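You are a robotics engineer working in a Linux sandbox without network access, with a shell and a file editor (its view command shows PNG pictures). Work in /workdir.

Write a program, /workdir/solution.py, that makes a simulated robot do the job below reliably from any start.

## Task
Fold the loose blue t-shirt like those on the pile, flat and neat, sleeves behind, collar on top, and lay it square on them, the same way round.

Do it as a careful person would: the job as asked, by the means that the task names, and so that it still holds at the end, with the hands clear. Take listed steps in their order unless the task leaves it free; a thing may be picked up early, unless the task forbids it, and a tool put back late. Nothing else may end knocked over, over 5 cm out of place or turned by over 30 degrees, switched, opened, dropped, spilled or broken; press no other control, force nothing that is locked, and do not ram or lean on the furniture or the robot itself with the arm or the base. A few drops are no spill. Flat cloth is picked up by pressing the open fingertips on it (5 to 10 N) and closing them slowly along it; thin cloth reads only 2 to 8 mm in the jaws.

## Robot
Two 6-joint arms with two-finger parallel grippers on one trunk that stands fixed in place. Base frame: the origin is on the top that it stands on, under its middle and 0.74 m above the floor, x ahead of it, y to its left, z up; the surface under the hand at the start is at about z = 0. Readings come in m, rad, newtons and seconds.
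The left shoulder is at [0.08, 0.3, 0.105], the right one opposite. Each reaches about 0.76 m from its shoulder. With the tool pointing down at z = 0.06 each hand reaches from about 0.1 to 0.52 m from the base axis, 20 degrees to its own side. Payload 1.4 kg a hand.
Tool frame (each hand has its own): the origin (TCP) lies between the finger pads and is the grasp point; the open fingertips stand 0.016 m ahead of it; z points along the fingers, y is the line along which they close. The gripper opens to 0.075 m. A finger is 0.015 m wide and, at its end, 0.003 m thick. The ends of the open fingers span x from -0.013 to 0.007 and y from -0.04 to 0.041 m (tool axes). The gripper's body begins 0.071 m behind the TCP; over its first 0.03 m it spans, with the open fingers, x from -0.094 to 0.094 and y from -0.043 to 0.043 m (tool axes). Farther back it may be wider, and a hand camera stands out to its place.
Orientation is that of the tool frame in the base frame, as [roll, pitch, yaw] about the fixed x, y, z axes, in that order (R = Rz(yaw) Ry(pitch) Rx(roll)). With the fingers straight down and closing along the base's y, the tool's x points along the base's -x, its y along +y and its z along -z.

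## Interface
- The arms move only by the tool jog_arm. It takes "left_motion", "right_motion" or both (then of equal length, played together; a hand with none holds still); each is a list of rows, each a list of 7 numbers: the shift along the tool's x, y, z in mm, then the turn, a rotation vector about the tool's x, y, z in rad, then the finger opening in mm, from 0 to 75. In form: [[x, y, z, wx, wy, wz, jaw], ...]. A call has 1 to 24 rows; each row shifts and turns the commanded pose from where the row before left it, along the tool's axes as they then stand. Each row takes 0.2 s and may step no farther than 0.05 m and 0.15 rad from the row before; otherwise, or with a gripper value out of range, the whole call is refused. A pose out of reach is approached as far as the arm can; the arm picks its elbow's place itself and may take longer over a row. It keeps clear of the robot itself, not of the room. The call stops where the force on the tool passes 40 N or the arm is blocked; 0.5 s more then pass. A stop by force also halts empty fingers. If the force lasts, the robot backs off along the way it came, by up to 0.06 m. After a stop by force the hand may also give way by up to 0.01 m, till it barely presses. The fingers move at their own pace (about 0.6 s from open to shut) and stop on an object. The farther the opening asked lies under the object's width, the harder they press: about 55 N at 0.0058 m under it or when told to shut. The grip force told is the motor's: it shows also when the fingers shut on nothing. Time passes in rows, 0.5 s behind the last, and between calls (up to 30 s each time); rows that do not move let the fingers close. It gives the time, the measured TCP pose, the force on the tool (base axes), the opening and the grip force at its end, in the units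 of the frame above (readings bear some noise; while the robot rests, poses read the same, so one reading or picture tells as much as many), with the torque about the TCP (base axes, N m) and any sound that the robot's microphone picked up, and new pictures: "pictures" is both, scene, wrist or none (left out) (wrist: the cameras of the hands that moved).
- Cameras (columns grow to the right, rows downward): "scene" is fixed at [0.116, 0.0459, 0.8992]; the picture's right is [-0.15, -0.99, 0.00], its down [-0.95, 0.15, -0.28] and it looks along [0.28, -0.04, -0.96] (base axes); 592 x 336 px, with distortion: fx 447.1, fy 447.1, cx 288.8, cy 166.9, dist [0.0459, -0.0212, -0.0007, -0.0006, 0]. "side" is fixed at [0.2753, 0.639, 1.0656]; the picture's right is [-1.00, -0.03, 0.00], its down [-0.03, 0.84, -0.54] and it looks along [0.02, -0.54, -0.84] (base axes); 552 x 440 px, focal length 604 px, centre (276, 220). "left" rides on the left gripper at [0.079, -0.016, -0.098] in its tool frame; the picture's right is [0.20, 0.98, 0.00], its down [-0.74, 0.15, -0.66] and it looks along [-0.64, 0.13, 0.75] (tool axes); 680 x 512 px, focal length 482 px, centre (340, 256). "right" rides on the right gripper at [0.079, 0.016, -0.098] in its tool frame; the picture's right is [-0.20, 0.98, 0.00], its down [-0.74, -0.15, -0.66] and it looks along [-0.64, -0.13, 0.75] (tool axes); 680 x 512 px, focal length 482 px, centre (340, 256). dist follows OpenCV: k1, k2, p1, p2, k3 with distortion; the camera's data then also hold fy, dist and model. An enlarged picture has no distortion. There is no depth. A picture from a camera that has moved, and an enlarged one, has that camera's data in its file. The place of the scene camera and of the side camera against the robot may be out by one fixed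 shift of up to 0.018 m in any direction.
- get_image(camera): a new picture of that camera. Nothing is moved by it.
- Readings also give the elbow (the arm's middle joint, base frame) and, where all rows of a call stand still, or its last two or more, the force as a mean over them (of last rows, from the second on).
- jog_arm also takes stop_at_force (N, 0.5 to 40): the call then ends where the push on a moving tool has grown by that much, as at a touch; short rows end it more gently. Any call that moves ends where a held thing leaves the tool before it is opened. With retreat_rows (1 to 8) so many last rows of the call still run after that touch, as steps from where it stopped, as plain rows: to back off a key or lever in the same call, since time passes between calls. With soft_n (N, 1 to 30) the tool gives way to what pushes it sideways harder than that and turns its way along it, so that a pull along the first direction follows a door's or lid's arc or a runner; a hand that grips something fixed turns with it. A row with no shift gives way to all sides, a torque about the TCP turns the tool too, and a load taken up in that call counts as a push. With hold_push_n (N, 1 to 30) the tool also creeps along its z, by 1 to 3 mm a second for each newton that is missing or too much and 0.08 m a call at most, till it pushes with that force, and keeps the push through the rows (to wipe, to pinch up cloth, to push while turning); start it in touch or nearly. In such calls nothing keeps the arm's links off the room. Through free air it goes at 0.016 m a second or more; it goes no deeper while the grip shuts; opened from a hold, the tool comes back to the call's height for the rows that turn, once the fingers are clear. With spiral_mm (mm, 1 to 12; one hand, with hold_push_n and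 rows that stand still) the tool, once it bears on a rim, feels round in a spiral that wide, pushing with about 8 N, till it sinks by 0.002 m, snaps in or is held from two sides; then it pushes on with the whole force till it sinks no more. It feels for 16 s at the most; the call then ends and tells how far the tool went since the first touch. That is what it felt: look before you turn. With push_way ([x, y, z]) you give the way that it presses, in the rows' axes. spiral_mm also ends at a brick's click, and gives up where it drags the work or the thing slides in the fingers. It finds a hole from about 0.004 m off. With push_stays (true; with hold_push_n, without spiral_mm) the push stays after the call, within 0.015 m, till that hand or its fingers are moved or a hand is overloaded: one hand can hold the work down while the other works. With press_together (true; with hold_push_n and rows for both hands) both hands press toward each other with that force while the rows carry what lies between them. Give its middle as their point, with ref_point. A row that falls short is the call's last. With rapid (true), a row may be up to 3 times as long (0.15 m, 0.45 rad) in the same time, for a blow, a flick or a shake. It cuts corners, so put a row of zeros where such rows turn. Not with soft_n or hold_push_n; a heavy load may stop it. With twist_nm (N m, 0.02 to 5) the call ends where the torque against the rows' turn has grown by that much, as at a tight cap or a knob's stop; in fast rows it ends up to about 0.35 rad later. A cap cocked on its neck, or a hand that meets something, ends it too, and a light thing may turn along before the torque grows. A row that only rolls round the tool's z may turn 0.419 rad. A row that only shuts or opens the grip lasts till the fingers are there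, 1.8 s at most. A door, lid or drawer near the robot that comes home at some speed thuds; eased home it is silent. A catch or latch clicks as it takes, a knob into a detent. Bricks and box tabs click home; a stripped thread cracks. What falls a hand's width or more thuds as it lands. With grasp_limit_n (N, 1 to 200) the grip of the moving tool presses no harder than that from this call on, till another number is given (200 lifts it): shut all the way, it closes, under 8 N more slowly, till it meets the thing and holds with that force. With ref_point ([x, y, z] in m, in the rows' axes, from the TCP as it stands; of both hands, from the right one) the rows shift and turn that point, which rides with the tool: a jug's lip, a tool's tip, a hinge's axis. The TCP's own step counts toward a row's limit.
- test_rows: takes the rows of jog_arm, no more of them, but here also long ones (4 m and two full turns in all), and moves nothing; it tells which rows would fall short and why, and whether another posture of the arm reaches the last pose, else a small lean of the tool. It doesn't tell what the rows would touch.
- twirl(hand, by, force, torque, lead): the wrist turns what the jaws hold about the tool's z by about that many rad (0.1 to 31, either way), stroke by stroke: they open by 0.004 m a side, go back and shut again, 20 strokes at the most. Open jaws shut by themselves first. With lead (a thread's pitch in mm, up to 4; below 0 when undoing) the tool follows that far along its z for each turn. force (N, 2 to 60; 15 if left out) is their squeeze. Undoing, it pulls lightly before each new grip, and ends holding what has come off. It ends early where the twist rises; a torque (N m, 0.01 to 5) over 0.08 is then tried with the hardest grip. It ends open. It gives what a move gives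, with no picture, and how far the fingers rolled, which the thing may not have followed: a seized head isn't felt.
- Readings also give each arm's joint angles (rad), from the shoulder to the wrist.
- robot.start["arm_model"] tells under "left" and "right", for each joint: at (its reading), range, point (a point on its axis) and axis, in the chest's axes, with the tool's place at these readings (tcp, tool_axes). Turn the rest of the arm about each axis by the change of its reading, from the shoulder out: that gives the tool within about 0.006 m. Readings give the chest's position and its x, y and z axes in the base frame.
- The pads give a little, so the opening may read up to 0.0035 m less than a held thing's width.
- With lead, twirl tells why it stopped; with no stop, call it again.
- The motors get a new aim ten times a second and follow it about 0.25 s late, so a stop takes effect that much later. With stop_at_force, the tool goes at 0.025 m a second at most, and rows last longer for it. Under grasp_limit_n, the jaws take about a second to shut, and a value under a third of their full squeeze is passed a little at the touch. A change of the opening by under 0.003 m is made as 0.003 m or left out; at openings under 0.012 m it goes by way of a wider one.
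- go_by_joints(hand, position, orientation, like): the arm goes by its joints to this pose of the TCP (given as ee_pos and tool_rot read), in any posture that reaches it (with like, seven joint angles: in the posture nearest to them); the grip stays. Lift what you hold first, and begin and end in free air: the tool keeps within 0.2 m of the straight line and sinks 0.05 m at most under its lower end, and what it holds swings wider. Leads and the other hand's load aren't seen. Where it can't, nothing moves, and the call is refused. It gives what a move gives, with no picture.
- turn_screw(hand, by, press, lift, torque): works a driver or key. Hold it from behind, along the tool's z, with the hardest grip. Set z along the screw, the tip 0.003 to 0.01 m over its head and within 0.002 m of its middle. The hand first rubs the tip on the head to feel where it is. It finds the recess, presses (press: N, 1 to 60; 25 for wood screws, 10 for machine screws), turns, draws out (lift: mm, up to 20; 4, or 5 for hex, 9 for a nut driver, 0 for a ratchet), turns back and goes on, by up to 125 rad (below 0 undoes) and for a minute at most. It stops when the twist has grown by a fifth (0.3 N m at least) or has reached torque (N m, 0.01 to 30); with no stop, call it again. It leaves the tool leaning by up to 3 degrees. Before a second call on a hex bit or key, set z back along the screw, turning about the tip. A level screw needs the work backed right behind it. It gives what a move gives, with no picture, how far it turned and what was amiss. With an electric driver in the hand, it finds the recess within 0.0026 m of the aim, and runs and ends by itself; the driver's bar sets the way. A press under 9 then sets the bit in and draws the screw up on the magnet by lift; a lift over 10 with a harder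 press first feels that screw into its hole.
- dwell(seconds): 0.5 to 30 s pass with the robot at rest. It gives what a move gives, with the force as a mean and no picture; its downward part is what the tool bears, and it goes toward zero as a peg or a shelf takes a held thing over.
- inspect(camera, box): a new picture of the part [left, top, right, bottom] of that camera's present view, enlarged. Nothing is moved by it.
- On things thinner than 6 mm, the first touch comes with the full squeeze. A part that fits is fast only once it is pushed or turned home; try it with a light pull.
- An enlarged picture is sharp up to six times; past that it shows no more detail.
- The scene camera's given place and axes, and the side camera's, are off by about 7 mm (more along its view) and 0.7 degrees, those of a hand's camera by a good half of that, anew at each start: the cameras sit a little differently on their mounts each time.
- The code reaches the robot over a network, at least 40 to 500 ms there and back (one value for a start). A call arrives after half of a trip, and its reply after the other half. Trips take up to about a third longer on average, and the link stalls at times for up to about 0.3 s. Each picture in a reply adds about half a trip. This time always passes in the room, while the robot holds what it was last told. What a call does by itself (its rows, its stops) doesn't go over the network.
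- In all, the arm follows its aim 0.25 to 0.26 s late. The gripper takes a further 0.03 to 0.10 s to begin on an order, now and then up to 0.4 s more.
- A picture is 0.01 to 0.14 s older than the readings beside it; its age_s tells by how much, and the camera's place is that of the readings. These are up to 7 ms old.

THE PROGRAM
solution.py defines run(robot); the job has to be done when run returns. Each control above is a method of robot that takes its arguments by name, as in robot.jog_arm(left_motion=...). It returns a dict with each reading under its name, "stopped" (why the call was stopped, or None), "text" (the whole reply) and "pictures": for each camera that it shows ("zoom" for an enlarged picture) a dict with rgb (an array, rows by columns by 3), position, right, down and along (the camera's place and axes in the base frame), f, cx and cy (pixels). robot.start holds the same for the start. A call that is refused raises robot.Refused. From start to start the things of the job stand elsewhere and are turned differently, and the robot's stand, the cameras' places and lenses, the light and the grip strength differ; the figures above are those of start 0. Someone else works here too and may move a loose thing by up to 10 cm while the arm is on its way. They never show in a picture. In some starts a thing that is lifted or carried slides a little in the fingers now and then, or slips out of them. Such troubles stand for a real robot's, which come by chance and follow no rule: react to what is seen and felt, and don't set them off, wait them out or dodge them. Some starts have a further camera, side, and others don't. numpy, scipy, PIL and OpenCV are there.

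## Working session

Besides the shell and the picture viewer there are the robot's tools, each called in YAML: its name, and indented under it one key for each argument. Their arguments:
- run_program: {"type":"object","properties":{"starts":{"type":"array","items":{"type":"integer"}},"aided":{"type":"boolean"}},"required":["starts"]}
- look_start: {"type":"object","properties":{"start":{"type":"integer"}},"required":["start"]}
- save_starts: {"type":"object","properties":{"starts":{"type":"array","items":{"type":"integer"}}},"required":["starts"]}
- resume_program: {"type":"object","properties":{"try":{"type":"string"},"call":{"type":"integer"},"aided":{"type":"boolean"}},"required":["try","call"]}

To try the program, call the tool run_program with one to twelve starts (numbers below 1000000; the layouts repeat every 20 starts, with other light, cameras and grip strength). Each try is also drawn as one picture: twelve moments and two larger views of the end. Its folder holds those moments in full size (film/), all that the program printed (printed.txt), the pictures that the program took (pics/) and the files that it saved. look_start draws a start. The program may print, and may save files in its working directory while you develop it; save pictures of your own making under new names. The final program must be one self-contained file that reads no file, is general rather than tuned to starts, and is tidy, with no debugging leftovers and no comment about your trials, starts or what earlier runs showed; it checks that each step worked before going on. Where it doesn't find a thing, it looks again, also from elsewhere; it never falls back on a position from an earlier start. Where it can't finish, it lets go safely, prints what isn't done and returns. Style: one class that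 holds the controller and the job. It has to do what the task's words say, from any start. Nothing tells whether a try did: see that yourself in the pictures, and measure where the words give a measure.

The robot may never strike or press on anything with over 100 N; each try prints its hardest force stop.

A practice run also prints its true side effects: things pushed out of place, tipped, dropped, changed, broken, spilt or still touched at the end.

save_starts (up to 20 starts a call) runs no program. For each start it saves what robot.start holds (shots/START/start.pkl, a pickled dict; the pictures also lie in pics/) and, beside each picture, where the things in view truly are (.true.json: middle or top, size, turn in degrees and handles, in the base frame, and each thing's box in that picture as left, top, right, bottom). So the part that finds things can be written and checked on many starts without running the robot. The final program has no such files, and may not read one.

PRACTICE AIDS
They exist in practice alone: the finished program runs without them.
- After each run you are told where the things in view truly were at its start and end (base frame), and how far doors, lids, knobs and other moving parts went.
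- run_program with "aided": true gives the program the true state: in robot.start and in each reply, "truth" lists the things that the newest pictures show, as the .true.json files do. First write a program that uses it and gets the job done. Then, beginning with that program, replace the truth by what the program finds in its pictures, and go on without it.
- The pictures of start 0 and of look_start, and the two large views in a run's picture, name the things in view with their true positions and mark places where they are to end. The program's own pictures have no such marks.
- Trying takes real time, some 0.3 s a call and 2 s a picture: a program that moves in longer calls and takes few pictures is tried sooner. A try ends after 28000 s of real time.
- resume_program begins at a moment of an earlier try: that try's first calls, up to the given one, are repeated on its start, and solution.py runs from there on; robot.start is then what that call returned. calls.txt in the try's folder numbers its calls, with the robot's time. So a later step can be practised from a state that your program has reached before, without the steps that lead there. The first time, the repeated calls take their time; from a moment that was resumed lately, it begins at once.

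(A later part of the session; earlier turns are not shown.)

```bash
cd /workdir && ls dev && wc -l dev/p1.py dev/p2.py dev/lab2.py dev/e18.py && cat dev/p1.py
```

```text
base.py
calfit.py
calfit2.py
calfit3.py
caps.npz
caps.py
cloth.py
core.py
e0.py
e1.py
e10.py
e11.py
e12.py
e13.py
e14.py
e15.py
e16.py
e17.py
e18.py
e2.py
e3.py
e4.py
e5.py
e6.py
e7.py
e8.py
e9.py
err.sh
fake.py
fk.sh
k1.py
lab.py
lab2.py
mk.sh
mont.py
mot.py
p1.py
p2.py
piles.npy
plan.py
t1.py
tops.py
wr.py
  386 dev/p1.py
  305 dev/p2.py
   61 dev/lab2.py
   32 dev/e18.py
  784 total
"""Folds a t-shirt that lies face down and lays it on a pile of folded ones.

A frame is (x, y, yaw) on the table. In a frame, u runs toward the collar and v to the left of it.
A pose of a hand is (position, rotation, jaw opening in mm, force that it exerts in N).
"""
import cv2
import numpy as np
from scipy.optimize import least_squares, lsq_linear
from scipy.spatial import cKDTree
from scipy.spatial.transform import Rotation

HANDS = ('left', 'right')
SIDE = {'left': 1, 'right': -1}
UP = np.array([0.0, 0.0, 1.0])
DOWN = np.diag([-1.0, 1.0, -1.0])
FREE = np.zeros(3)

# The arm: its moving joints, their stiffness (N m / rad) and how far friction makes them trail (rad).
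JOINTS = [0, 1, 3, 4, 5, 6]
STIFFNESS = np.array([80.0, 80.0, 80.0, 10.0, 10.0, 10.0])
LAG_RISING = np.array([0.007, 0.013, 0.015, 0.018, 0.018, 0.020])
LAG_FALLING = np.array([0.007, 0.013, 0.023, 0.018, 0.018, 0.020])
TIP = 0.016

# Likely size of the unknown errors: a camera's shift and turn, then an arm's base shift and joint offsets.
SCENE_SPREAD = np.repeat([0.012, 0.01], 3)
HAND_SPREAD = np.repeat([0.003, 0.006, 0.02, 0.03, 0.03], 3)

# The cut of the shirt, from the middle of its hem.
HALF_SHIRT = np.array([(0, 0), (0, 0.1665), (0.263, 0.1675), (0.2505, 0.206), (0.336, 0.260), (0.349, 0.253),
                       (0.393, 0.178), (0.436, 0.074), (0.451, 0.054), (0.441, 0.038), (0.435, 0)])
SHIRT = np.r_[HALF_SHIRT, HALF_SHIRT[-2:0:-1] * [1, -1]]

FOLDED = np.array([0.229, 0.189])
FOLD_LINE = 0.094

# The part of the table that is mapped, and the map's cell.
MAP_LOW, MAP_HIGH, CELL = np.array([0.0, -0.42]), np.array([0.74, 0.76]), 0.002


def turn(vector):
    return cv2.Rodrigues(np.asarray(vector, float))[0]


def turn_vector(matrix):
    return Rotation.from_matrix(matrix).as_rotvec()


def wrapped(angle):
    return (angle + np.pi) % (2 * np.pi) - np.pi


def heading(yaw):
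    return np.array([np.cos(yaw), np.sin(yaw), 0.0])


def tool(yaw, lean=0.0, toward=0.0):
    """A tool turned by yaw whose fingers lean out of the vertical in the direction 'toward'."""
    return turn(-lean * heading(toward + np.pi / 2)) @ turn(yaw * UP) @ DOWN


def place(frame, u, v, z=0.0):
    return np.array([frame[0], frame[1], z]) + u * heading(frame[2]) + v * heading(frame[2] + np.pi / 2)


def into(frame, points):
    return (points[..., :2] - frame[:2]) @ turn(frame[2] * UP)[:2, :2]


def out_of(frame, points):
    return points @ turn(frame[2] * UP)[:2, :2].T + frame[:2]


def box(size):
    return np.array([(-1, -1), (-1, 1), (1, 1), (1, -1)]) * size / 2


def apart(a, b):
    """The gap between two convex polygons; below zero where they overlap."""
    edges = np.r_[a - np.roll(a, 1, 0), b - np.roll(b, 1, 0)]
    normals = edges[:, ::-1] * [1, -1] / np.linalg.norm(edges, axis=1)[:, None]
    on_a, on_b = a @ normals.T, b @ normals.T
    return max((on_a.min(0) - on_b.max(0)).max(), (on_b.min(0) - on_a.max(0)).max())


def outline_gap(polygon):
    """A function that gives the signed distance of points from the polygon's outline."""
    ends = zip(polygon, np.roll(polygon, -1, 0))
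    dots = np.concatenate([np.linspace(a, b, int(np.linalg.norm(b - a) / 0.001) + 1, endpoint=False) for a, b in ends])
    normals = (np.roll(dots, -1, 0) - dots)[:, ::-1] * [-1, 1]
    tree = cKDTree(dots)

    def gap(points):
        distance, nearest = tree.query(points)
        offset = np.sum((points - dots[nearest]) * normals[nearest], 1) / np.linalg.norm(normals[nearest], axis=1)
        return np.where(distance > 0.002, np.copysign(distance, offset), offset)
    return gap


def project(camera, points):
    offset = np.asarray(points, float) - camera['position']
    depth = np.maximum(offset @ camera['along'], 1e-6)
    x, y = offset @ camera['right'] / depth, offset @ camera['down'] / depth
    if 'dist' in camera:
        k1, k2, p1, p2, k3 = camera['dist']
        r2 = np.minimum(x * x + y * y, 1.5)
        gain = 1 + r2 * (k1 + r2 * (k2 + r2 * k3))
        x, y = x * gain + 2 * p1 * x * y + p2 * (r2 + 2 * x * x), y * gain + p1 * (r2 + 2 * y * y) + 2 * p2 * x * y
    return np.stack([camera['cx'] + camera['f'] * x, camera['cy'] + camera.get('fy', camera['f']) * y], -1)


def sight_lines(camera, pixels):
    lens = np.array([[camera['f'], 0, camera['cx']], [0, camera.get('fy', camera['f']), camera['cy']], [0, 0, 1]], float)
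    if not len(pixels):
        return np.zeros((0, 3))
    flat = cv2.undistortPoints(pixels[:, None], lens, np.array(camera.get('dist', np.zeros(5)), float))[:, 0]
    return np.c_[flat, np.ones(len(flat))]


def on_plane(camera, lines, z):
    """Where the sight lines meet the plane at height z, and how far off that is."""
    ways = lines @ np.array([camera['right'], camera['down'], camera['along']])
    reach = (z - camera['position'][2]) / np.minimum(ways[:, 2], -1e-3)
    return (camera['position'] + ways * reach[:, None])[:, :2], reach


def top_view(camera, image, z):
    """The image laid on the plane at height z: rows along x, columns along y, zero where unseen."""
    x, y = np.meshgrid(*(np.arange(a, b, CELL) for a, b in zip(MAP_LOW, MAP_HIGH)), indexing='ij')
    pixel = np.clip(project(camera, np.stack([x, y, np.full_like(x, z)], -1)) - 0.5, -9, 1e4).astype(np.float32)
    return cv2.remap(image.astype(np.float32), pixel[..., 0], pixel[..., 1], cv2.INTER_LINEAR)


def map_points(mask):
    return np.argwhere(mask) * CELL + MAP_LOW


def map_mask(polygon):
    mask = np.zeros([len(np.arange(a, b, CELL)) for a, b in zip(MAP_LOW, MAP_HIGH)], np.uint8)
    return cv2.fillPoly(mask, [np.round((polygon - MAP_LOW) / CELL)[:, ::-1].astype(np.int32)], 1) > 0


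def grown(mask, size):
    return cv2.dilate(mask.astype(np.uint8), np.ones((size, size))) > 0


def shrunk(mask, size):
    return cv2.erode(mask.astype(np.uint8), np.ones((size, size))) > 0


def cloth_and_table(rgb):
    """Masks of the blue cloth and of the light table top."""
    smooth = cv2.GaussianBlur(rgb.astype(np.float32), (0, 0), 0.8)
    red = smooth[..., 0]
    blue = (smooth[..., 2] - red) / (smooth.sum(-1) + 30) > 0.07
    cloth = grown(shrunk(blue, 5), 5)
    return cloth, (red > 0.5 * np.percentile(red, 90)) & ~cloth


def cloth_edge(camera):
    """Sight lines to the places where the cloth ends on the bare table."""
    cloth, table = cloth_and_table(camera['rgb'])
    hidden = grown(shrunk(~cloth & ~table, 7), 15)
    rows, columns = np.nonzero(cloth & ~shrunk(cloth, 3) & grown(table, 7) & ~hidden)
    return sight_lines(camera, np.c_[columns, rows] + 0.5)


def best_match(evidence, polygon, yaws):
    """The frame in which the polygon covers most cloth and is ringed by most table, and its score (1 at best)."""
    cell, half = 3 * CELL, int(np.abs(polygon).max() * 1.2 / (3 * CELL)) + 6
    coarse = cv2.blur(evidence, (3, 3))[::3, ::3]
    best = (-np.inf, None)
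    for yaw in yaws:
        shape = np.zeros((2 * half + 1, 2 * half + 1), np.uint8)
        cv2.fillPoly(shape, [np.round(out_of(np.array([0, 0, yaw]), polygon)[:, ::-1] / cell + half).astype(np.int32)], 1)
        weights = (2.0 * shape - grown(shape, 7)).astype(np.float32)
        score = cv2.filter2D(coarse, -1, weights / np.abs(weights).sum(), borderType=cv2.BORDER_CONSTANT)
        at = np.unravel_index(score.argmax(), score.shape)
        if score[at] > best[0]:
            best = (score[at], np.r_[MAP_LOW + cell * np.array(at), yaw])
    return best[1], best[0]


class GiveUp(Exception):
    pass


class ShirtFolder:
    def __init__(self, robot):
        self.robot = robot
        self.last = robot.start
        self.errors = {'scene': np.zeros(6), 'left': np.zeros(15), 'right': np.zeros(15)}
        self.model, self.aim, self.q, self.lag, self.jaw = {}, {}, {}, {}, {}
        chest = np.array(robot.start['chest position'])
        for hand in HANDS:
            m = robot.start['arm_model'][hand]
            axes = np.array(m['axis'])[JOINTS]
            self.model[hand] = dict(
                at=np.array(m['at'])[JOINTS], range=np.array(m['range'])[JOINTS],
                point=np.array(m['point'])[JOINTS] + chest, axis=axes / np.linalg.norm(axes, axis=1)[:, None],
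                tcp=np.array(m['tcp']) + chest, tool=Rotation.from_matrix(np.array(m['tool_axes']).T).as_matrix())
            self.jaw[hand] = min(75.0, 1000 * self.last[hand + '_gripper_width'])

    # Kinematics

    def forward(self, hand, q):
        """The tool's pose as the robot reads it at these joint angles, and its Jacobian."""
        m = self.model[hand]
        R, t = np.eye(3), np.zeros(3)
        points, axes = np.empty((6, 3)), np.empty((6, 3))
        for i in range(6):
            points[i], axes[i] = R @ m['point'][i] + t, R @ m['axis'][i]
            step = turn(axes[i] * (q[i] - m['at'][i]))
            R, t = step @ R, step @ (t - points[i]) + points[i]
        p = R @ m['tcp'] + t
        return p, R @ m['tool'], np.r_[np.cross(axes, p - points).T, axes.T]

    def actual(self, hand, q):
        """The same with the arm's errors put right."""
        p, R, J = self.forward(hand, q + self.errors[hand][9:])
        return p + self.errors[hand][6:9], R, J

    def inverse(self, hand, p, R, q=None):
        """Joint angles that truly reach p, as near to the rotation R as the arm can be there."""
        m = self.model[hand]
        if q is None:
            q = m['at'].copy()
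            radial = self.radial(hand, p)
            q[0] = radial * m['axis'][0, 2]
            q[5] = np.clip(wrapped(np.arctan2(-R[0, 1], R[1, 1]) - radial) * m['axis'][5, 2], -2, 2)
        weight = np.array([1, 1, 1, 0.05, 0.05, 0.05])
        low, high = m['range'][:, 0] + 0.05, m['range'][:, 1] - 0.05
        low[2], high[3] = 0.6, 1.38
        q = np.clip(q, low, high)
        for _ in range(30):
            at, rot, J = self.actual(hand, q)
            error = np.r_[p - at, cv2.Rodrigues(R @ rot.T)[0].ravel()] * weight
            change = lsq_linear(np.r_[J * weight[:, None], 1e-3 * np.eye(6)], np.r_[error, np.zeros(6)], method='bvls',
                                bounds=(np.maximum(low - q, -0.4), np.minimum(high - q, 0.4))).x
            q = q + change
            if np.abs(change).max() < 2e-3:
                break
        return q

    def radial(self, hand, p):
        base = self.model[hand]['point'][0]
        return np.arctan2(p[1] - base[1], p[0] - base[0])

    def joints(self, hand):
        return np.array(self.last[hand + '_joint angles'])[JOINTS]

    def measured(self, hand):
        return self.actual(hand, self.joints(hand))[:2]

    def planned(self, hand):
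        return self.actual(hand, self.q[hand])[:2]

    # Motion

    def anchor(self, hand):
        """Gives the arm an absolute aim where it stands, so that the relative rows start from a known pose."""
        self.q[hand], self.lag[hand] = self.joints(hand), np.zeros(6)
        p, R = np.array(self.last[hand + '_ee_pos']), self.last[hand + '_tool_rot']
        self.aim[hand] = (p, Rotation.from_euler('xyz', R).as_matrix())
        self.last = self.robot.go_by_joints(hand=hand, position=p.tolist(), orientation=list(R))

    def motor_aim(self, hand, p, R, force):
        """The pose to command so that the soft joints, with their friction, reach p and R and exert the force."""
        q = self.inverse(hand, p, R, self.q[hand])
        self.lag[hand] = np.clip(self.lag[hand] + 4 * (q - self.q[hand]), -LAG_FALLING, LAG_RISING)
        self.q[hand] = q
        give = force @ self.actual(hand, q)[2][:3] / STIFFNESS
        limits = self.model[hand]['range']
        return self.forward(hand, np.clip(q + self.lag[hand] + give, limits[:, 0] + 0.01, limits[:, 1] - 0.01))[:2]

    def play(self, paths, **options):
        """Moves the hands together along their lists of poses."""
        rows = {hand: [] for hand in paths}
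        for k in range(max(map(len, paths.values()))):
            steps = {hand: path[min(k, len(path) - 1)] for hand, path in paths.items()}
            aims = {hand: self.motor_aim(hand, p, R, force) for hand, (p, R, _, force) in steps.items()}
            parts = int(max(max(np.linalg.norm(p - self.aim[hand][0]) / 0.049,
                                np.linalg.norm(turn_vector(self.aim[hand][1].T @ R)) / 0.148)
                            for hand, (p, R) in aims.items())) + 1
            for hand, (p, R) in aims.items():
                p0, R0 = self.aim[hand]
                spin = turn_vector(R0.T @ R) / parts
                self.jaw[hand] = float(steps[hand][2])
                for i in range(parts):
                    shift = (R0 @ turn(spin * i)).T @ (p - p0) * 1000 / parts
                    rows[hand].append([*map(float, shift), *map(float, spin), self.jaw[hand]])
                self.aim[hand] = (p, R)
        for i in range(0, len(rows[hand]), 24):
            self.last = self.robot.jog_arm(**{hand + '_motion': rows[hand][i:i + 24] for hand in rows}, **options)
            if self.last['stopped'] or 'out of reach' in self.last['text']:
                for hand in paths:
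                    self.anchor(hand)
                return False
        return True

    def line(self, hand, *stops, step=0.025, start=None):
        """Poses along straight lines through the stops."""
        p0, R0, jaw0, force0 = start or (*self.planned(hand), self.jaw[hand], FREE)
        path = []
        for p, R, jaw, force in stops:
            spin = turn_vector(R0.T @ R)
            n = int(max(np.linalg.norm(p - p0) / step, np.linalg.norm(spin) / 0.11)) + 1
            path += [(p0 + (p - p0) * t, R0 @ turn(spin * t), jaw0 + (jaw - jaw0) * t, force0 + (force - force0) * t)
                     for t in np.arange(1, n + 1) / n]
            p0, R0, jaw0, force0 = p, R, jaw, force
        return path

    def swing(self, hand, p, R, jaw):
        """Poses of a free move by the joints that doesn't dip on its way."""
        q0, q1 = self.q[hand], self.inverse(hand, p, R)
        p0, R0, _ = self.actual(hand, q0)
        p1, R1, _ = self.actual(hand, q1)
        n = int(max(np.linalg.norm(p1 - p0) / 0.036, np.linalg.norm(turn_vector(R0.T @ R1)) / 0.115)) + 1
        path = []
        for t in np.arange(1, n + 1) / n:
            at, rot, _ = self.actual(hand, q0 + (q1 - q0) * t)
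            at[2] = max(at[2], p0[2] + (p1[2] - p0[2]) * t)
            path.append((at, rot, jaw, FREE))
        return path

    @staticmethod
    def touching(spot, R, jaw):
        """The TCP's place when the middle of the fingertips is over the spot and their lowest corner at its height."""
        return spot - TIP * R[:, 2] + UP * (abs(R[2, 1]) * (jaw / 2000 + 0.002) + abs(R[2, 0]) * 0.005)

    # Seeing

    def snap(self, name):
        picture = self.robot.get_image(camera=name)['pictures'][name]
        return dict(picture, name=name, q=self.joints(name) if name in HANDS else None)

    def corrected(self, view):
        """The picture with its camera's errors put right."""
        name, errors = view['name'], self.errors[view['name']]
        if name in HANDS:
            p, R, _ = self.forward(name, view['q'])
            true_p, true_R, _ = self.actual(name, view['q'])
            position = true_p + true_R @ (R.T @ (view['position'] - p) + errors[:3])
            rotation = true_R @ turn(errors[3:6]) @ R.T
        else:
            position, rotation = view['position'] + errors[:3], turn(errors[3:6])
        return dict(view, position=position, **{axis: rotation @ view[axis] for axis in ('right', 'down', 'along')})

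    def evidence(self, view, z):
        """A map that is 1 on cloth, -1 on the table and 0 where neither is seen."""
        cloth, table = cloth_and_table(view['rgb'])
        return top_view(self.corrected(view), 1.0 * cloth - table, z)

    def fit_cameras(self, views, shirt):
        """Fits the shirt's frame and the errors of these cameras and arms to the flat shirt's outline."""
        gap = outline_gap(SHIRT)
        names = sorted({view['name'] for view in views})
        spreads = [HAND_SPREAD if name in HANDS else SCENE_SPREAD for name in names]
        sightings = []
        for view in views:
            lines = cloth_edge(view)
            points, reach = on_plane(self.corrected(view), lines, 0.002)
            leeway = 0.025 + 0.12 * reach * (view['name'] in HANDS)
            chosen = np.flatnonzero(np.abs(gap(into(shirt, points))) < np.minimum(leeway, 0.09))
            chosen = chosen[::len(chosen) // 150 + 1]
            noise = 0.0005 + 0.008 * reach[chosen] ** 2 if view['name'] in HANDS else 0.001
            sightings.append((view, lines[chosen], noise))

        def misfits(x):
            for name, spread, part in zip(names, spreads, np.split(x[3:], np.cumsum([len(s) for s in spreads]))):
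                self.errors[name] = part * spread
            frame = shirt + 0.01 * x[:3]
            return [gap(into(frame, on_plane(self.corrected(view), lines, 0.002)[0])) / noise
                    for view, lines, noise in sightings]

        def cost(x, scale):
            misfit = np.concatenate(misfits(x))
            drift = [self.actual(view['name'], view['q'])[0] - self.forward(view['name'], view['q'])[0]
                     for view in views if view['name'] in HANDS]
            return np.r_[misfit / np.sqrt(1 + np.abs(misfit) / scale + (misfit / scale) ** 2),
                         4 * x[3:], 400 * np.ravel(drift)]

        x = np.concatenate([np.zeros(3)] + [self.errors[name] / spread for name, spread in zip(names, spreads)])
        for scale in (30, 8, 3):
            x = least_squares(cost, x, args=(scale,), max_nfev=8).x
        return shirt + 0.01 * x[:3], [np.mean(np.abs(m) < 4) if len(m) else 0.0 for m in misfits(x)]
```

```bash
cd /workdir && cat dev/p2.py
```

```text
    def find_shirt(self, cut=SHIRT, yaws=np.radians(np.arange(-180, 180, 6))):
        """The frame of a shirt of this outline in the scene picture, its score and its edge in that frame."""
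        view = self.snap('scene')
        frame, score = best_match(self.evidence(view, 0.003), cut - [0.25, 0], yaws)
        frame[:2] = place(frame, -0.25, 0)[:2]
        return (*self.fit_outline(view, frame, cut), score)

    def fit_outline(self, view, frame, cut):
        gap = outline_gap(cut)
        points = on_plane(self.corrected(view), cloth_edge(view), 0.003)[0]
        near = points[np.abs(gap(into(frame, points))) < 0.03]
        fit = least_squares(lambda x: np.r_[gap(into(x, near)), 0.1 * (x - frame)], frame,
                            loss='cauchy', f_scale=0.005, x_scale=0.01)
        return fit.x, into(fit.x, points)

    def look_down(self, spot):
        """Pictures from the left hand's camera above the spot, with the fingers first here and then there in them."""
        radial = self.radial('left', spot)
        R = tool(radial + np.pi / 2, 0.7, radial - np.pi / 2)
        views = []
        for aside, jaw in ((0.035, 0), (0.0, 75)):
            self.go({'left': (np.array([spot[0], spot[1], 0.18]) + aside * heading(radial + np.pi / 2), R, jaw)})
            views.append(self.snap('left'))
        return views

    def see_folded(self, spot, z, beside=None):
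        """A folded shirt near the spot: its frame, its size and how well it fills that rectangle. None if there is none."""
        evidence = sum(self.evidence(view, z) for view in self.look_down(spot))
        cloth = evidence > 0.3
        if beside is not None:
            cloth &= ~map_mask(out_of(beside, box(FOLDED + 0.035)))
        shapes = cv2.findContours(grown(shrunk(cloth, 3), 3).astype(np.uint8), cv2.RETR_EXTERNAL, cv2.CHAIN_APPROX_NONE)[0]
        shapes = [(shape[:, 0, ::-1] * CELL + MAP_LOW).astype(np.float32) for shape in shapes]
        shapes = [shape for shape in shapes if cv2.contourArea(shape) > 0.012]
        if not shapes:
            return None
        shape = max(shapes, key=lambda shape: cv2.pointPolygonTest(shape, (float(spot[0]), float(spot[1])), True))
        middle, size, angle = cv2.minAreaRect(shape)
        frame = np.array([*middle, np.radians(angle)])
        printed = into(frame, map_points(shrunk(map_mask(cv2.convexHull(shape)[:, 0]), 9) & (evidence < -0.3)))
        if not len(printed):
            return None
        quarters = int(np.round(np.arctan2(*-printed.mean(0)[::-1]) / (np.pi / 2)))
        frame[2] = wrapped(frame[2] + quarters * np.pi / 2)
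        return frame, np.roll(size, quarters), cv2.contourArea(shape) / np.prod(size)

    def find_folded(self, spot, z, beside=None):
        """The same, looked at again until the camera is over its middle."""
        for _ in range(3):
            found = self.see_folded(spot, z, beside)
            if found is None or np.linalg.norm(found[0][:2] - spot[:2]) < 0.03:
                break
            spot = found[0]
        return found

    # Handling

    def go(self, goals):
        """Swings the hands to (position, rotation, jaw)."""
        return self.play({hand: self.swing(hand, *goal) for hand, goal in goals.items()})

    def park(self, *hands):
        rest = {'left': (np.array([0.22, 0.47, 0.15]), tool(0.8, 0.2, 0.8), 75),
                'right': (np.array([0.3, -0.3, 0.13]), tool(0.0, 0.1, 0.0), 75)}
        self.go({hand: rest[hand] for hand in hands})

    def tip(self, hand):
        """The spot on the table under the fingertips."""
        p, R = self.measured(hand)
        return (p + TIP * R[:, 2]) * [1, 1, 0]

    def hover(self, spots, height=0.05):
        """Brings the fingertips over their spots; spots: hand -> (spot, rotation, jaw)."""
        return self.go({hand: (self.touching(spot, R, jaw) + height * UP, R, jaw) for hand, (spot, R, jaw) in spots.items()})

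    def press(self, spots, push):
        paths = {}
        for hand, (spot, R, jaw) in spots.items():
            p = self.touching(spot, R, jaw)
            paths[hand] = self.line(hand, (p + 0.01 * UP, R, jaw, FREE), (p, R, jaw, FREE)) + [(p, R, jaw, -push * UP)] * 2
        return self.play(paths)

    def rise(self, hands, height=0.07):
        poses = {hand: self.planned(hand) for hand in hands}
        return self.play({hand: [(p, R, self.jaw[hand], FREE)] + self.line(hand, (p + height * UP, R, self.jaw[hand], FREE))
                          for hand, (p, R) in poses.items()})

    def rub(self, spots, push, friction=0.6):
        """Poses that press the fingertips along a list of (spot, rotation, jaw), against the friction."""
        path = []
        for (before, _, _), (spot, R, jaw) in zip(spots, spots[1:]):
            way = (spot - before) / max(np.linalg.norm(spot - before), 0.004)
            path.append((self.touching(spot, R, jaw), R, jaw, push * (friction * way - UP)))
        return path

    def slide_shirt(self, start, goal):
        """Slides the flat shirt over the table under both hands."""
        holds, spots = {}, {}
        for hand in HANDS:
            v = 0.135 * SIDE[hand]
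            ahead = (place(goal, 0.25, v) - place(start, 0.25, v))[0]
            holds[hand] = (0.24 + 0.08 * np.clip(ahead / 0.05, -1, 1), v)
            spot = place(start, *holds[hand], 0.002)
            spots[hand] = (spot, tool(start[2], 0.3 * (spot[0] > 0.45), start[2]), 40)
        self.hover(spots)
        self.press(spots, 4)
        way = max(np.linalg.norm(place(goal, *hold) - place(start, *hold)) for hold in holds.values())
        steps = np.linspace(0, 1, int(way / 0.015) + 3)
        self.play({hand: self.rub([(place(start + (goal - start) * t, u, v + 0.002 * SIDE[hand] * min(1, 3 * t), 0.002),
                                    turn((goal[2] - start[2]) * t * UP) @ spots[hand][1], 40) for t in steps], 4)
                   for hand, (u, v) in holds.items()})
        self.rise(HANDS)

    def calibrate(self, shirt):
        """Looks at the flat shirt with both hands' cameras and finds the errors of arms and cameras from its outline."""
        views = [self.snap('scene')]
        for hand in HANDS:
            side = SIDE[hand]
            for u, v, yaw, lean, toward in ((0.12, 0.12, -0.9, 0.1, -0.9), (0.38, 0.18, -2.1, 0.2, -0.8),
                                            (0.33, 0.2, -1.57, 0.2, -1.2)):
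                self.go({hand: (place(shirt, u, side * v, 0.125), tool(side * yaw, lean, side * toward), 75)})
                views.append(self.snap(hand))
            self.park(hand)
        return self.fit_cameras(views, shirt)

    def holds(self, hand, least=0.0006):
        return self.last[hand + '_gripper_width'] > least

    def pinch(self, grips, push=2.5, height=0.04):
        """Pinches up edges of cloth; grips: hand -> (spot of the inner finger, way to the outer one, rotation, jaw).

        The inner finger stays on its spot while the outer one sweeps the edge toward it. What the friction has held
        the hand back by is measured and made up for before the outer finger meets the edge.
        """
        lead = {hand: np.zeros(3) for hand in grips}

        def spot(hand, width):
            inner, outward = grips[hand][:2]
            return inner + outward * width / 2000 + lead[hand]

        def sweep(hand, widths):
            _, outward, R, _ = grips[hand]
            return [(self.touching(spot(hand, width), R, width), R, width, -push * (UP + 0.9 * outward * (width > 0)))
                    for width in widths]

        spots = {hand: (spot(hand, jaw), R, jaw) for hand, (_, _, R, jaw) in grips.items()}
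        self.hover(spots, height)
        if not (self.press(spots, push) and
                self.play({hand: sweep(hand, jaw - np.array([0, 6, 12, 12])) for hand, (_, _, _, jaw) in grips.items()})):
            return []
        for hand in grips:
            lead[hand] = np.clip((spot(hand, self.jaw[hand]) - self.tip(hand)) * [0.8, 0.8, 0], -0.012, 0.012)
        self.play({hand: sweep(hand, [*np.linspace(self.jaw[hand], 0, 7), 0, 0]) for hand in grips})
        return [hand for hand in grips if self.holds(hand, 0.0013)]

    def let_go(self, ways, wipe=0.02, jaw=30, lift=0.07):
        """Opens the jaws and wipes the pinched edge out along the way given for each hand."""
        paths = {}
        for hand, way in ways.items():
            p, R = self.planned(hand)
            paths[hand] = [(p, R, width, FREE) for width in (14, jaw, jaw)] + self.line(
                hand, (p + wipe * way + 0.006 * UP, R, jaw, FREE), (p + (wipe + 0.005) * way + lift * UP, R, jaw, FREE),
                step=0.02, start=(p, R, jaw, FREE))
        self.play(paths)

    def fold_side(self, hand, shirt, depth=0.024, tilt=0.18, push=2.5, fold=0.104):
        """Takes the sleeve by its cuff and lays it, with that side of the body, over the back."""
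        side = SIDE[hand]
        cuff = SHIRT[3] + 0.75 * (SHIRT[4] - SHIRT[3])
        ahead, across = heading(shirt[2]), side * heading(shirt[2] + np.pi / 2)
        outward = heading(shirt[2] + side * (np.pi / 2 + 0.55))

        def rotation(t):
            yaw = shirt[2] + side * 0.55 * (1 - t)
            return tool(yaw, tilt * (1 - t), yaw - side * np.pi / 2)

        spot = place(shirt, cuff[0], side * cuff[1], -0.001) - depth * outward
        for attempt in range(3):
            if self.pinch({hand: (spot - 0.004 * attempt * outward, outward, rotation(0), 44 + 4 * attempt)}, push + attempt):
                break
            self.let_go({hand: outward}, wipe=0.005, lift=0.04)
        start = self.tip(hand)
        bite = (spot - start) @ outward
        end = place(shirt, cuff[0] + 0.022, side * (2 * fold - cuff[1] + 0.012 + bite), 0.018 if side > 0 else 0.024)
        path = []
        for angle in np.linspace(0, np.pi, 17):
            t = (1 - np.cos(angle)) / 2
            tip = start + (end - start) * t + (0.045 * UP - 0.03 * ahead) * np.sin(angle)
            path.append((tip - TIP * rotation(t)[:, 2], rotation(t), 0, FREE))
        self.play({hand: path})
        self.let_go({hand: -across})
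        self.park(hand)

    def fold_half(self, strip, edge, push=2.5, depth=0.026, tilt=0.0, jaw=44, inset=0.018, lean=0.48, yaw=0.4, end_yaw=0.0,
                  pull=0.11, height=0.11, end_z=0.038, end_lean=0.2, spread=0.004, wipe=0.012):
        """Takes both shoulders and lays them on the hem."""
        def rotation(hand, frame, forward, splay):
            inward = frame[2] - SIDE[hand] * np.pi / 2
            return turn(-forward * heading(frame[2] + np.pi / 2)) @ tool(inward + SIDE[hand] * splay, lean, inward)

        ahead, grips = heading(strip[2]), {}
        for hand, side in SIDE.items():
            flank = edge[(np.abs(edge[:, 0] - 0.4) < 0.015) & (np.abs(side * edge[:, 1] - FOLD_LINE) < 0.03), 1]
            v = np.median(flank) - side * inset * 0.4
            shoulder = edge[(np.abs(edge[:, 0] - 0.43) < 0.025) & (np.abs(edge[:, 1] - v + side * 0.004) < 0.005), 0]
            outward = heading(strip[2] + side * yaw)
            grips[hand] = (place(strip, min(np.median(shoulder), 0.438), v, -0.001) - depth * outward, outward)
        empty = list(HANDS)
        for attempt in range(3):
            held = self.pinch({hand: (grips[hand][0] - 0.004 * attempt * grips[hand][1], grips[hand][1],
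                                      rotation(hand, strip, -tilt, yaw), jaw + 4 * attempt) for hand in empty}, push + attempt)
            empty = [hand for hand in empty if hand not in held]
            if not empty:
                break
            self.let_go({hand: ahead for hand in empty}, wipe=0.005, lift=0.04)
        start = {hand: self.tip(hand) for hand in HANDS}

        def pulled(hand, t):
            R = rotation(hand, strip, 0.45 * t, yaw)
            return start[hand] + pull * t * ahead + 0.025 * min(1, 4 * t) * UP - TIP * R[:, 2], R, 0, FREE

        self.play({hand: [pulled(hand, t) for t in np.linspace(0, 1, 10)] for hand in HANDS})
        lower = self.fit_outline(self.snap('scene'), np.r_[place(strip, pull + 0.1, 0)[:2], strip[2]],
                                 box(np.array([0.2, 2 * FOLD_LINE - 0.01])) + [[0, 0], [0, 0], [0.1, 0], [0.1, 0]])[0]
        self.note('lower', lower, np.r_[place(strip, pull + 0.1, 0)[:2], strip[2]])
        paths = {hand: [] for hand in HANDS}
        for hand, side in SIDE.items():
            u, v = into(strip, start[hand])
            far = start[hand] + pull * ahead + 0.025 * UP
            near = place(lower, 0.437 - u - 0.1, v + side * spread, end_z)
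            for angle in np.linspace(0, np.pi, 21)[1:]:
                t = (1 - np.cos(angle)) / 2
                R = rotation(hand, strip + (lower - strip) * t, 0.45 + (end_lean - 0.45) * t + 0.2 * np.sin(angle),
                             yaw + (end_yaw - yaw) * t)
                paths[hand].append((far + (near - far) * t + height * np.sin(angle) * UP - TIP * R[:, 2], R, 0, FREE))
        self.play(paths)
        self.let_go({hand: -heading(lower[2]) for hand in HANDS}, wipe=wipe, lift=0.06)
        self.park('right')
        return np.r_[place(lower, 0, 0)[:2], lower[2] + np.pi]

    def shove(self, frames, push=3.0, z=0.006):
        """Slides and turns the folded shirt through these frames under the left hand's open fingertips."""
        radials = [self.radial('left', frame) for frame in frames]
        yaw = np.mean([radial - frame[2] for radial, frame in zip(radials, frames)])
        reach = max(np.hypot(*(frame - self.model['left']['point'][0])[:2]) for frame in frames)
        lean = np.clip(3 * (reach - 0.42), 0, 0.5)
        spots = [(place(frame, 0, 0, z), tool(frame[2] + yaw, lean, frame[2] + yaw), 75) for frame in frames]
        self.hover({'left': spots[0]}, 0.06)
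        self.press({'left': spots[0]}, push)
        self.play({'left': self.rub(spots + spots[-1:], push)})
        self.rise(['left'])

    @staticmethod
    def route(start, goal):
        """Frames from start to goal that swing out round the pile."""
        middle = np.array([goal[0], 0.7 * start[1] + 0.3 * goal[1], (start[2] + goal[2]) / 2])
        steps = int(max(np.linalg.norm((goal - start)[:2]) / 0.015, abs(goal[2] - start[2]) / 0.1)) + 3
        return [(1 - t) ** 2 * start + 2 * t * (1 - t) * middle + t ** 2 * goal for t in np.linspace(0, 1, steps)]

    @staticmethod
    def plan_drag(pile, grip, trail=0.17):
        """Where the folded shirt has to wait so that, drawn by the grip, it trails onto the pile.

        Gives that frame, the point that the shirt swivels about at the end of the drag, and the swivel's angle.
        """
        forward = grip / np.linalg.norm(grip)
        pivot = grip - trail * forward
        for swivel in np.arange(0, 1.3, 0.03):
            yaw = pile[2] - swivel
            frame = np.r_[out_of(pile, pivot) - out_of(np.array([0, 0, yaw]), pivot), yaw]
            while apart(out_of(frame, box(FOLDED)), out_of(pile, box(FOLDED))) < 0.04:
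                frame[:2] = out_of(frame, -0.005 * forward)
            if out_of(frame, box(FOLDED))[:, 0].max() < 0.645:
                break
        return frame, pivot, swivel

    def drag(self, bundle, size, pile, grip, trail=0.17, depth=0.035, tilt=0.18, height=0.085, short=0.0):
        """Pinches the folded shirt near a corner, draws it up onto the pile and lets go."""
        forward = grip / np.linalg.norm(grip)
        bearing = np.arctan2(forward[1], forward[0])
        outward = heading(bundle[2] + bearing)
        rim = forward * np.min(size / 2 / np.abs(forward)) - 0.008 * forward
        R = tool(bundle[2] + bearing - np.pi / 2, tilt, bundle[2] + bearing + np.pi)
        self.pinch({'left': (place(bundle, *rim, -0.001) - depth * outward, outward, R, 66)}, 3.0, 0.07)
        start = self.tip('left')
        held = into(bundle, start)
        pivot = grip - trail * forward
        swivel = wrapped(pile[2] - bundle[2])
        frames = [np.r_[out_of(pile, pivot) - out_of(np.array([0, 0, yaw]), pivot), yaw]
                  for yaw in pile[2] - swivel * np.linspace(1, 0, int(abs(swivel) / 0.08) + 1)]
        frames = [bundle + (np.r_[frames[0][:2], bundle[2]] - bundle) * t for t in np.linspace(0, 1, 19)[:-1]] + frames
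        spots = np.array([place(frame, *(held - short * forward)) for frame in frames]); spots[0] = start
        way = np.r_[0, np.cumsum(np.linalg.norm(np.diff(spots, axis=0), axis=1))]
        lifts = np.interp(way, [0, 0.03, 0.07, way[-1] - 0.08, way[-1]], [0, 0.06, height, height, 0.062])
        path = []
        for frame, spot, z in zip(frames, spots, lifts):
            yaw = frame[2] + bearing - np.pi / 2
            R = turn(yaw * UP) @ turn([-0.1, 0, 0]) @ turn([0, 0.2 * min(1, z / 0.06), 0]) @ DOWN
            path.append((spot + z * UP - TIP * R[:, 2], R, 0, FREE))
        self.play({'left': path[:1] + self.line('left', *path[1:], step=0.02, start=path[0])})
        self.let_go({'left': heading(pile[2] + bearing)}, wipe=0.012, jaw=40, lift=0.09)

    def note(self, *words):
        pass
```

```bash
cd /workdir && cat dev/lab2.py dev/e18.py dev/mk.sh dev/k1.py; ls runs
```

```text
import builtins, time, os, sys, json, pickle
_log=open('log.txt','w')
def print(*a,**k):
    builtins.print(*a,**k,file=_log); _log.flush()
np.set_printoptions(precision=3,suppress=True,linewidth=200)
LAY={0.364:0,0.369:1,0.317:2,0.305:3,0.329:4,0.44:5,0.337:6,0.378:7,0.414:8,0.356:9,0.496:10,0.413:11,0.361:12,0.428:13,0.372:14,0.386:15,0.366:16,0.463:17,0.309:18,0.37:19}
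class Lab(ShirtFolder):
    wrist=()
    def __init__(s,robot):
        super().__init__(robot); s.t0=time.time(); s.n=0; s.truth=robot.start.get('truth')
        jog=robot.jog_arm
        class Rb:
            def __getattr__(_,k): return getattr(robot,k)
            def jog_arm(_,**k):
                r=jog(**k)
                if r['stopped'] or 'out of reach' in r['text']: print('STOP',r['stopped'],[(np.round(r[h+'_joint angles'],2),r[h+'_contact_force']) for h in HANDS if h+'_motion' in k],r['text'][-200:] if not r['stopped'] else '')
                return r
        s.robot=Rb()
    def note(s,*a): print(*a)
    def chain(s):
        f=sys._getframe(2); o=[]
        while f and f.f_code.co_name not in('run','trial') and len(o)<3: o.append(f.f_code.co_name); f=f.f_back
        return '.'.join(o[::-1])
    def play(s,paths,**kw):
        tag=s.chain()
        if any(tag.endswith(w) for w in s.wrist): kw['pictures']='wrist'
        ok=super().play(paths,**kw); r=s.last
        o='%s rt%.0f t%.1f %s'%(tag,time.time()-s.t0,r['time'],r['stopped'] or '')
        for h in paths:
            p,R=s.measured(h); c,C=paths[h][-1][:2]
            o+='\n    %s p%s err%s rot%s F%s w%.1f'%(h[0],np.round(p*1000).astype(int),np.round((p-c)*1000).astype(int),np.round(np.degrees(turn_vector(R@C.T))).astype(int),np.round(r[h+'_contact_force']).astype(int),r[h+'_gripper_width']*1000)
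        ex=[l for l in r['text'].split('\n') if not l.startswith(('left_','right_','chest','time:','left joints','right joints','stopped','pictures','stops so'))]
        print(o,*(['\n    >>',ex] if ex else []))
        for c,p in r.get('pictures',{}).items(): s.save(tag.split('.')[-1]+'_'+c,dict(p,name=c,q=s.joints(c)))
        return ok
    def save(s,name,p):
        f='%02d_%s'%(s.n,name); s.n+=1; p=s.corrected(p)
        cv2.imwrite(f+'.png',p['rgb'][...,::-1])
        json.dump({k:(v.tolist() if isinstance(v,np.ndarray) else v) for k,v in p.items() if k!='rgb'},open(f+'.json','w'))
    def snap(s,name):
        v=super().snap(name); s.save(s.chain().split('.')[-1]+'_'+name,v)
        return v
    def zoom(s,name,P=(0.33,0,0),half=0.3):
        c=s.robot.start['pictures']['scene']
        uv=project(c,np.array([P]))[0]; w=c['f']*half/np.linalg.norm(np.array(P)-c['position']); H,W=c['rgb'].shape[:2]
        box=[int(max(0,uv[0]-w)),int(max(0,uv[1]-w*.8)),int(min(W,uv[0]+w)),int(min(H,uv[1]+w*.8))]
        r=s.robot.inspect(camera='scene',box=box); s.save(name,dict(r['pictures']['zoom'],name='scene'))
        if r.get('truth'): s.truth=r['truth']; print(name,s.shirt())
    def shirt(s):
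        t=s.truth; t=t['things'] if isinstance(t,dict) else t
        return ([x for x in t if x['name']=='blue t-shirt']+[None])[0]
    def true_frame(s):
        t=s.shirt(); oc=np.array(t['own_corners']); o=(oc[0]+oc[1])/2; a=np.array(t['neck'])-o
        return np.array([o[0],o[1],np.arctan2(a[1],a[0])])

def run(robot):
    try: trial(robot)
    except Exception:
        import traceback; print(traceback.format_exc()); builtins.print('EXC')
def trial(robot):
    b=Lab(robot); k=LAY[b.shirt()['centre'][0]]
    H={0:dict(),1:dict(yaw=0.25),2:dict(yaw=0.6),3:dict(push=4),5:dict(),7:dict(end_yaw=-0.3),8:dict(depth=0.02,jaw=40),9:dict(yaw=0.25,tilt=0.05),
       10:dict(yaw=0.6,end_yaw=-0.3),12:dict(push=1.5),13:dict(inset=0.03),17:dict(depth=0.032,jaw=50)}[k]
    g=np.array([-0.105,0.088]) if k not in (2,5,12) else np.array([-0.05,0.088])
    print(H,g)
    for h in HANDS: b.anchor(h)
    b.park(*HANDS)
    S,edge,score=b.find_shirt(); print(S,score,b.true_frame())
    B=np.array([0.08,0.02,0.0])
    b.slide_shirt(S,B); b.park(*HANDS)
    b.zoom('flat'); S,edge,score=b.find_shirt(); print(S,score,b.true_frame())
    S,q=b.calibrate(S); print('cal',S,np.array(q))
    near=S[2]+np.radians(np.arange(-24,25,6))
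    b.fold_side('left',S); S1,edge,score=b.find_shirt(np.minimum(SHIRT,[1,FOLD_LINE]),near); print('after left',S1,score)
    b.fold_side('right',S1); S2,edge,score=b.find_shirt(np.clip(SHIRT,[-1,-FOLD_LINE],[1,FOLD_LINE]),near); print('after right',S2,score)
    b.zoom('sides')
    b.wrist=('fold_half.pinch','fold_half')
    C=b.fold_half(S2,edge,**H); b.wrist=()
    found=b.find_folded(C,0.012); print('bundle',found)
    pile=b.find_folded(np.array([0.27,0.45]),0.032); print('pile',pile); b.zoom('half',P=(0.3,0,0),half=0.24)
    if found is None or found[2]<0.85 or found[1].max()>0.27: return
    pile=pile[0]; stage,pivot,sw=b.plan_drag(pile,g); print('stage',stage,sw); C=found[0]
    for i in range(5):
        e=wrapped(stage[2]-C[2]); goal=np.r_[stage[:2],C[2]+e]
        if abs(e)>0.5: goal=np.r_[0.32,0.05,C[2]+e]
        elif abs(e)<0.06 and np.linalg.norm((stage-C)[:2])<0.015: break
        b.shove(b.route(C,goal),push=3 if k%2 else 5); found=b.find_folded(goal,0.012,pile); print('shoved',goal,found); C=found[0]
    b.zoom('staged',P=(0.42,0.22,0),half=0.24)
    b.wrist=('drag.pinch','drag')
    b.drag(C,found[1],pile,g); b.wrist=()
    print('end',b.see_folded(pile,0.05)); b.go({'left':(np.array([0.3,0.1,0.14]),tool(-0.6,0.1,-0.6),44)}); b.zoom('laid',P=(0.28,0.42,0),half=0.24)
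cd /workdir; (cat dev/p1.py dev/p2.py dev/lab2.py; cat dev/$1.py) > solution.py
"""kinematic check: python3 dev/k1.py 'python statements using b'"""
import sys,os; sys.path.insert(0,'/workdir/dev')
import fake
os.makedirs('/tmp/fk',exist_ok=True); os.chdir('/tmp/fk')
exec(open('/workdir/solution.py').read())
f=fake.Fake(int(os.environ.get('K',0))); b=Lab(f); b.save=lambda *a:0
for h in HANDS: b.anchor(h)
play=ShirtFolder.play
def pl(s,paths,**k):
    n=len(f.all); ok=play(s,paths,**k)
    import re
    A=np.array([[int(x) for x in re.findall(r'-?\d+',l)] for l in f.all[n:]])
    rot=[int(np.degrees(np.linalg.norm(turn_vector(s.planned(h)[1]@paths[h][-1][1].T)))) for h in paths]
    if not os.environ.get('Q') or A[:,2].min()<20 or A[:,3].min()<50 or A[:,5].max()>640 or A[:,6].min()<-390 or max(rot)>4 or A[:,1].max()>3:
        builtins.print('%-28s n%d ik%d pair%d body%d tab%d xmax%d ymin%d'%('.'.join(x.f_code.co_name for x in (sys._getframe(3),sys._getframe(2))),A[:,0].sum(),A[:,1].max(),*A[:,2:5].min(0),A[:,5].max(),A[:,6].min()),'rot',rot)
    return ok
ShirtFolder.play=pl
exec(sys.argv[1])
002_start1
003_start14
004_start0
005_start0
006_start10
006_start14
006_start3
007_start10
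007_start30
007_start50
008_start0
008_start14
008_start18
008_start7
008_start9
009_start0
009_start13
009_start17
009_start5
010_start0
010_start1
010_start10
010_start11
010_start2
010_start3
010_start4
010_start5
010_start6
010_start7
010_start8
010_start9
011_start0
011_start1
011_start10
011_start11
011_start2
011_start3
011_start4
011_start5
011_start6
011_start7
011_start8
011_start9
012_start0
012_start1
012_start10
012_start11
012_start2
012_start3
012_start4
012_start5
012_start6
012_start7
012_start8
012_start9
013_start0
013_start1
013_start10
013_start11
013_start2
013_start3
013_start4
013_start5
013_start6
013_start7
013_start8
013_start9
014_start5
015_start5
016_start0
016_start1
016_start10
016_start11
016_start2
016_start3
016_start4
016_start5
016_start6
016_start7
016_start8
016_start9
017_start8
018_start0
018_start1
018_start10
018_start11
018_start2
018_start3
018_start4
018_start5
018_start6
018_start7
018_start8
018_start9
019_start0
019_start1
019_start2
019_start4
019_start6
019_start7
020_start0
020_start1
020_start10
020_start12
020_start13
020_start17
020_start2
020_start3
020_start5
020_start7
020_start8
020_start9
021_start0
021_start1
021_start10
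021_start12
021_start13
021_start17
021_start2
021_start3
021_start5
021_start7
021_start8
021_start9
022_start7
```

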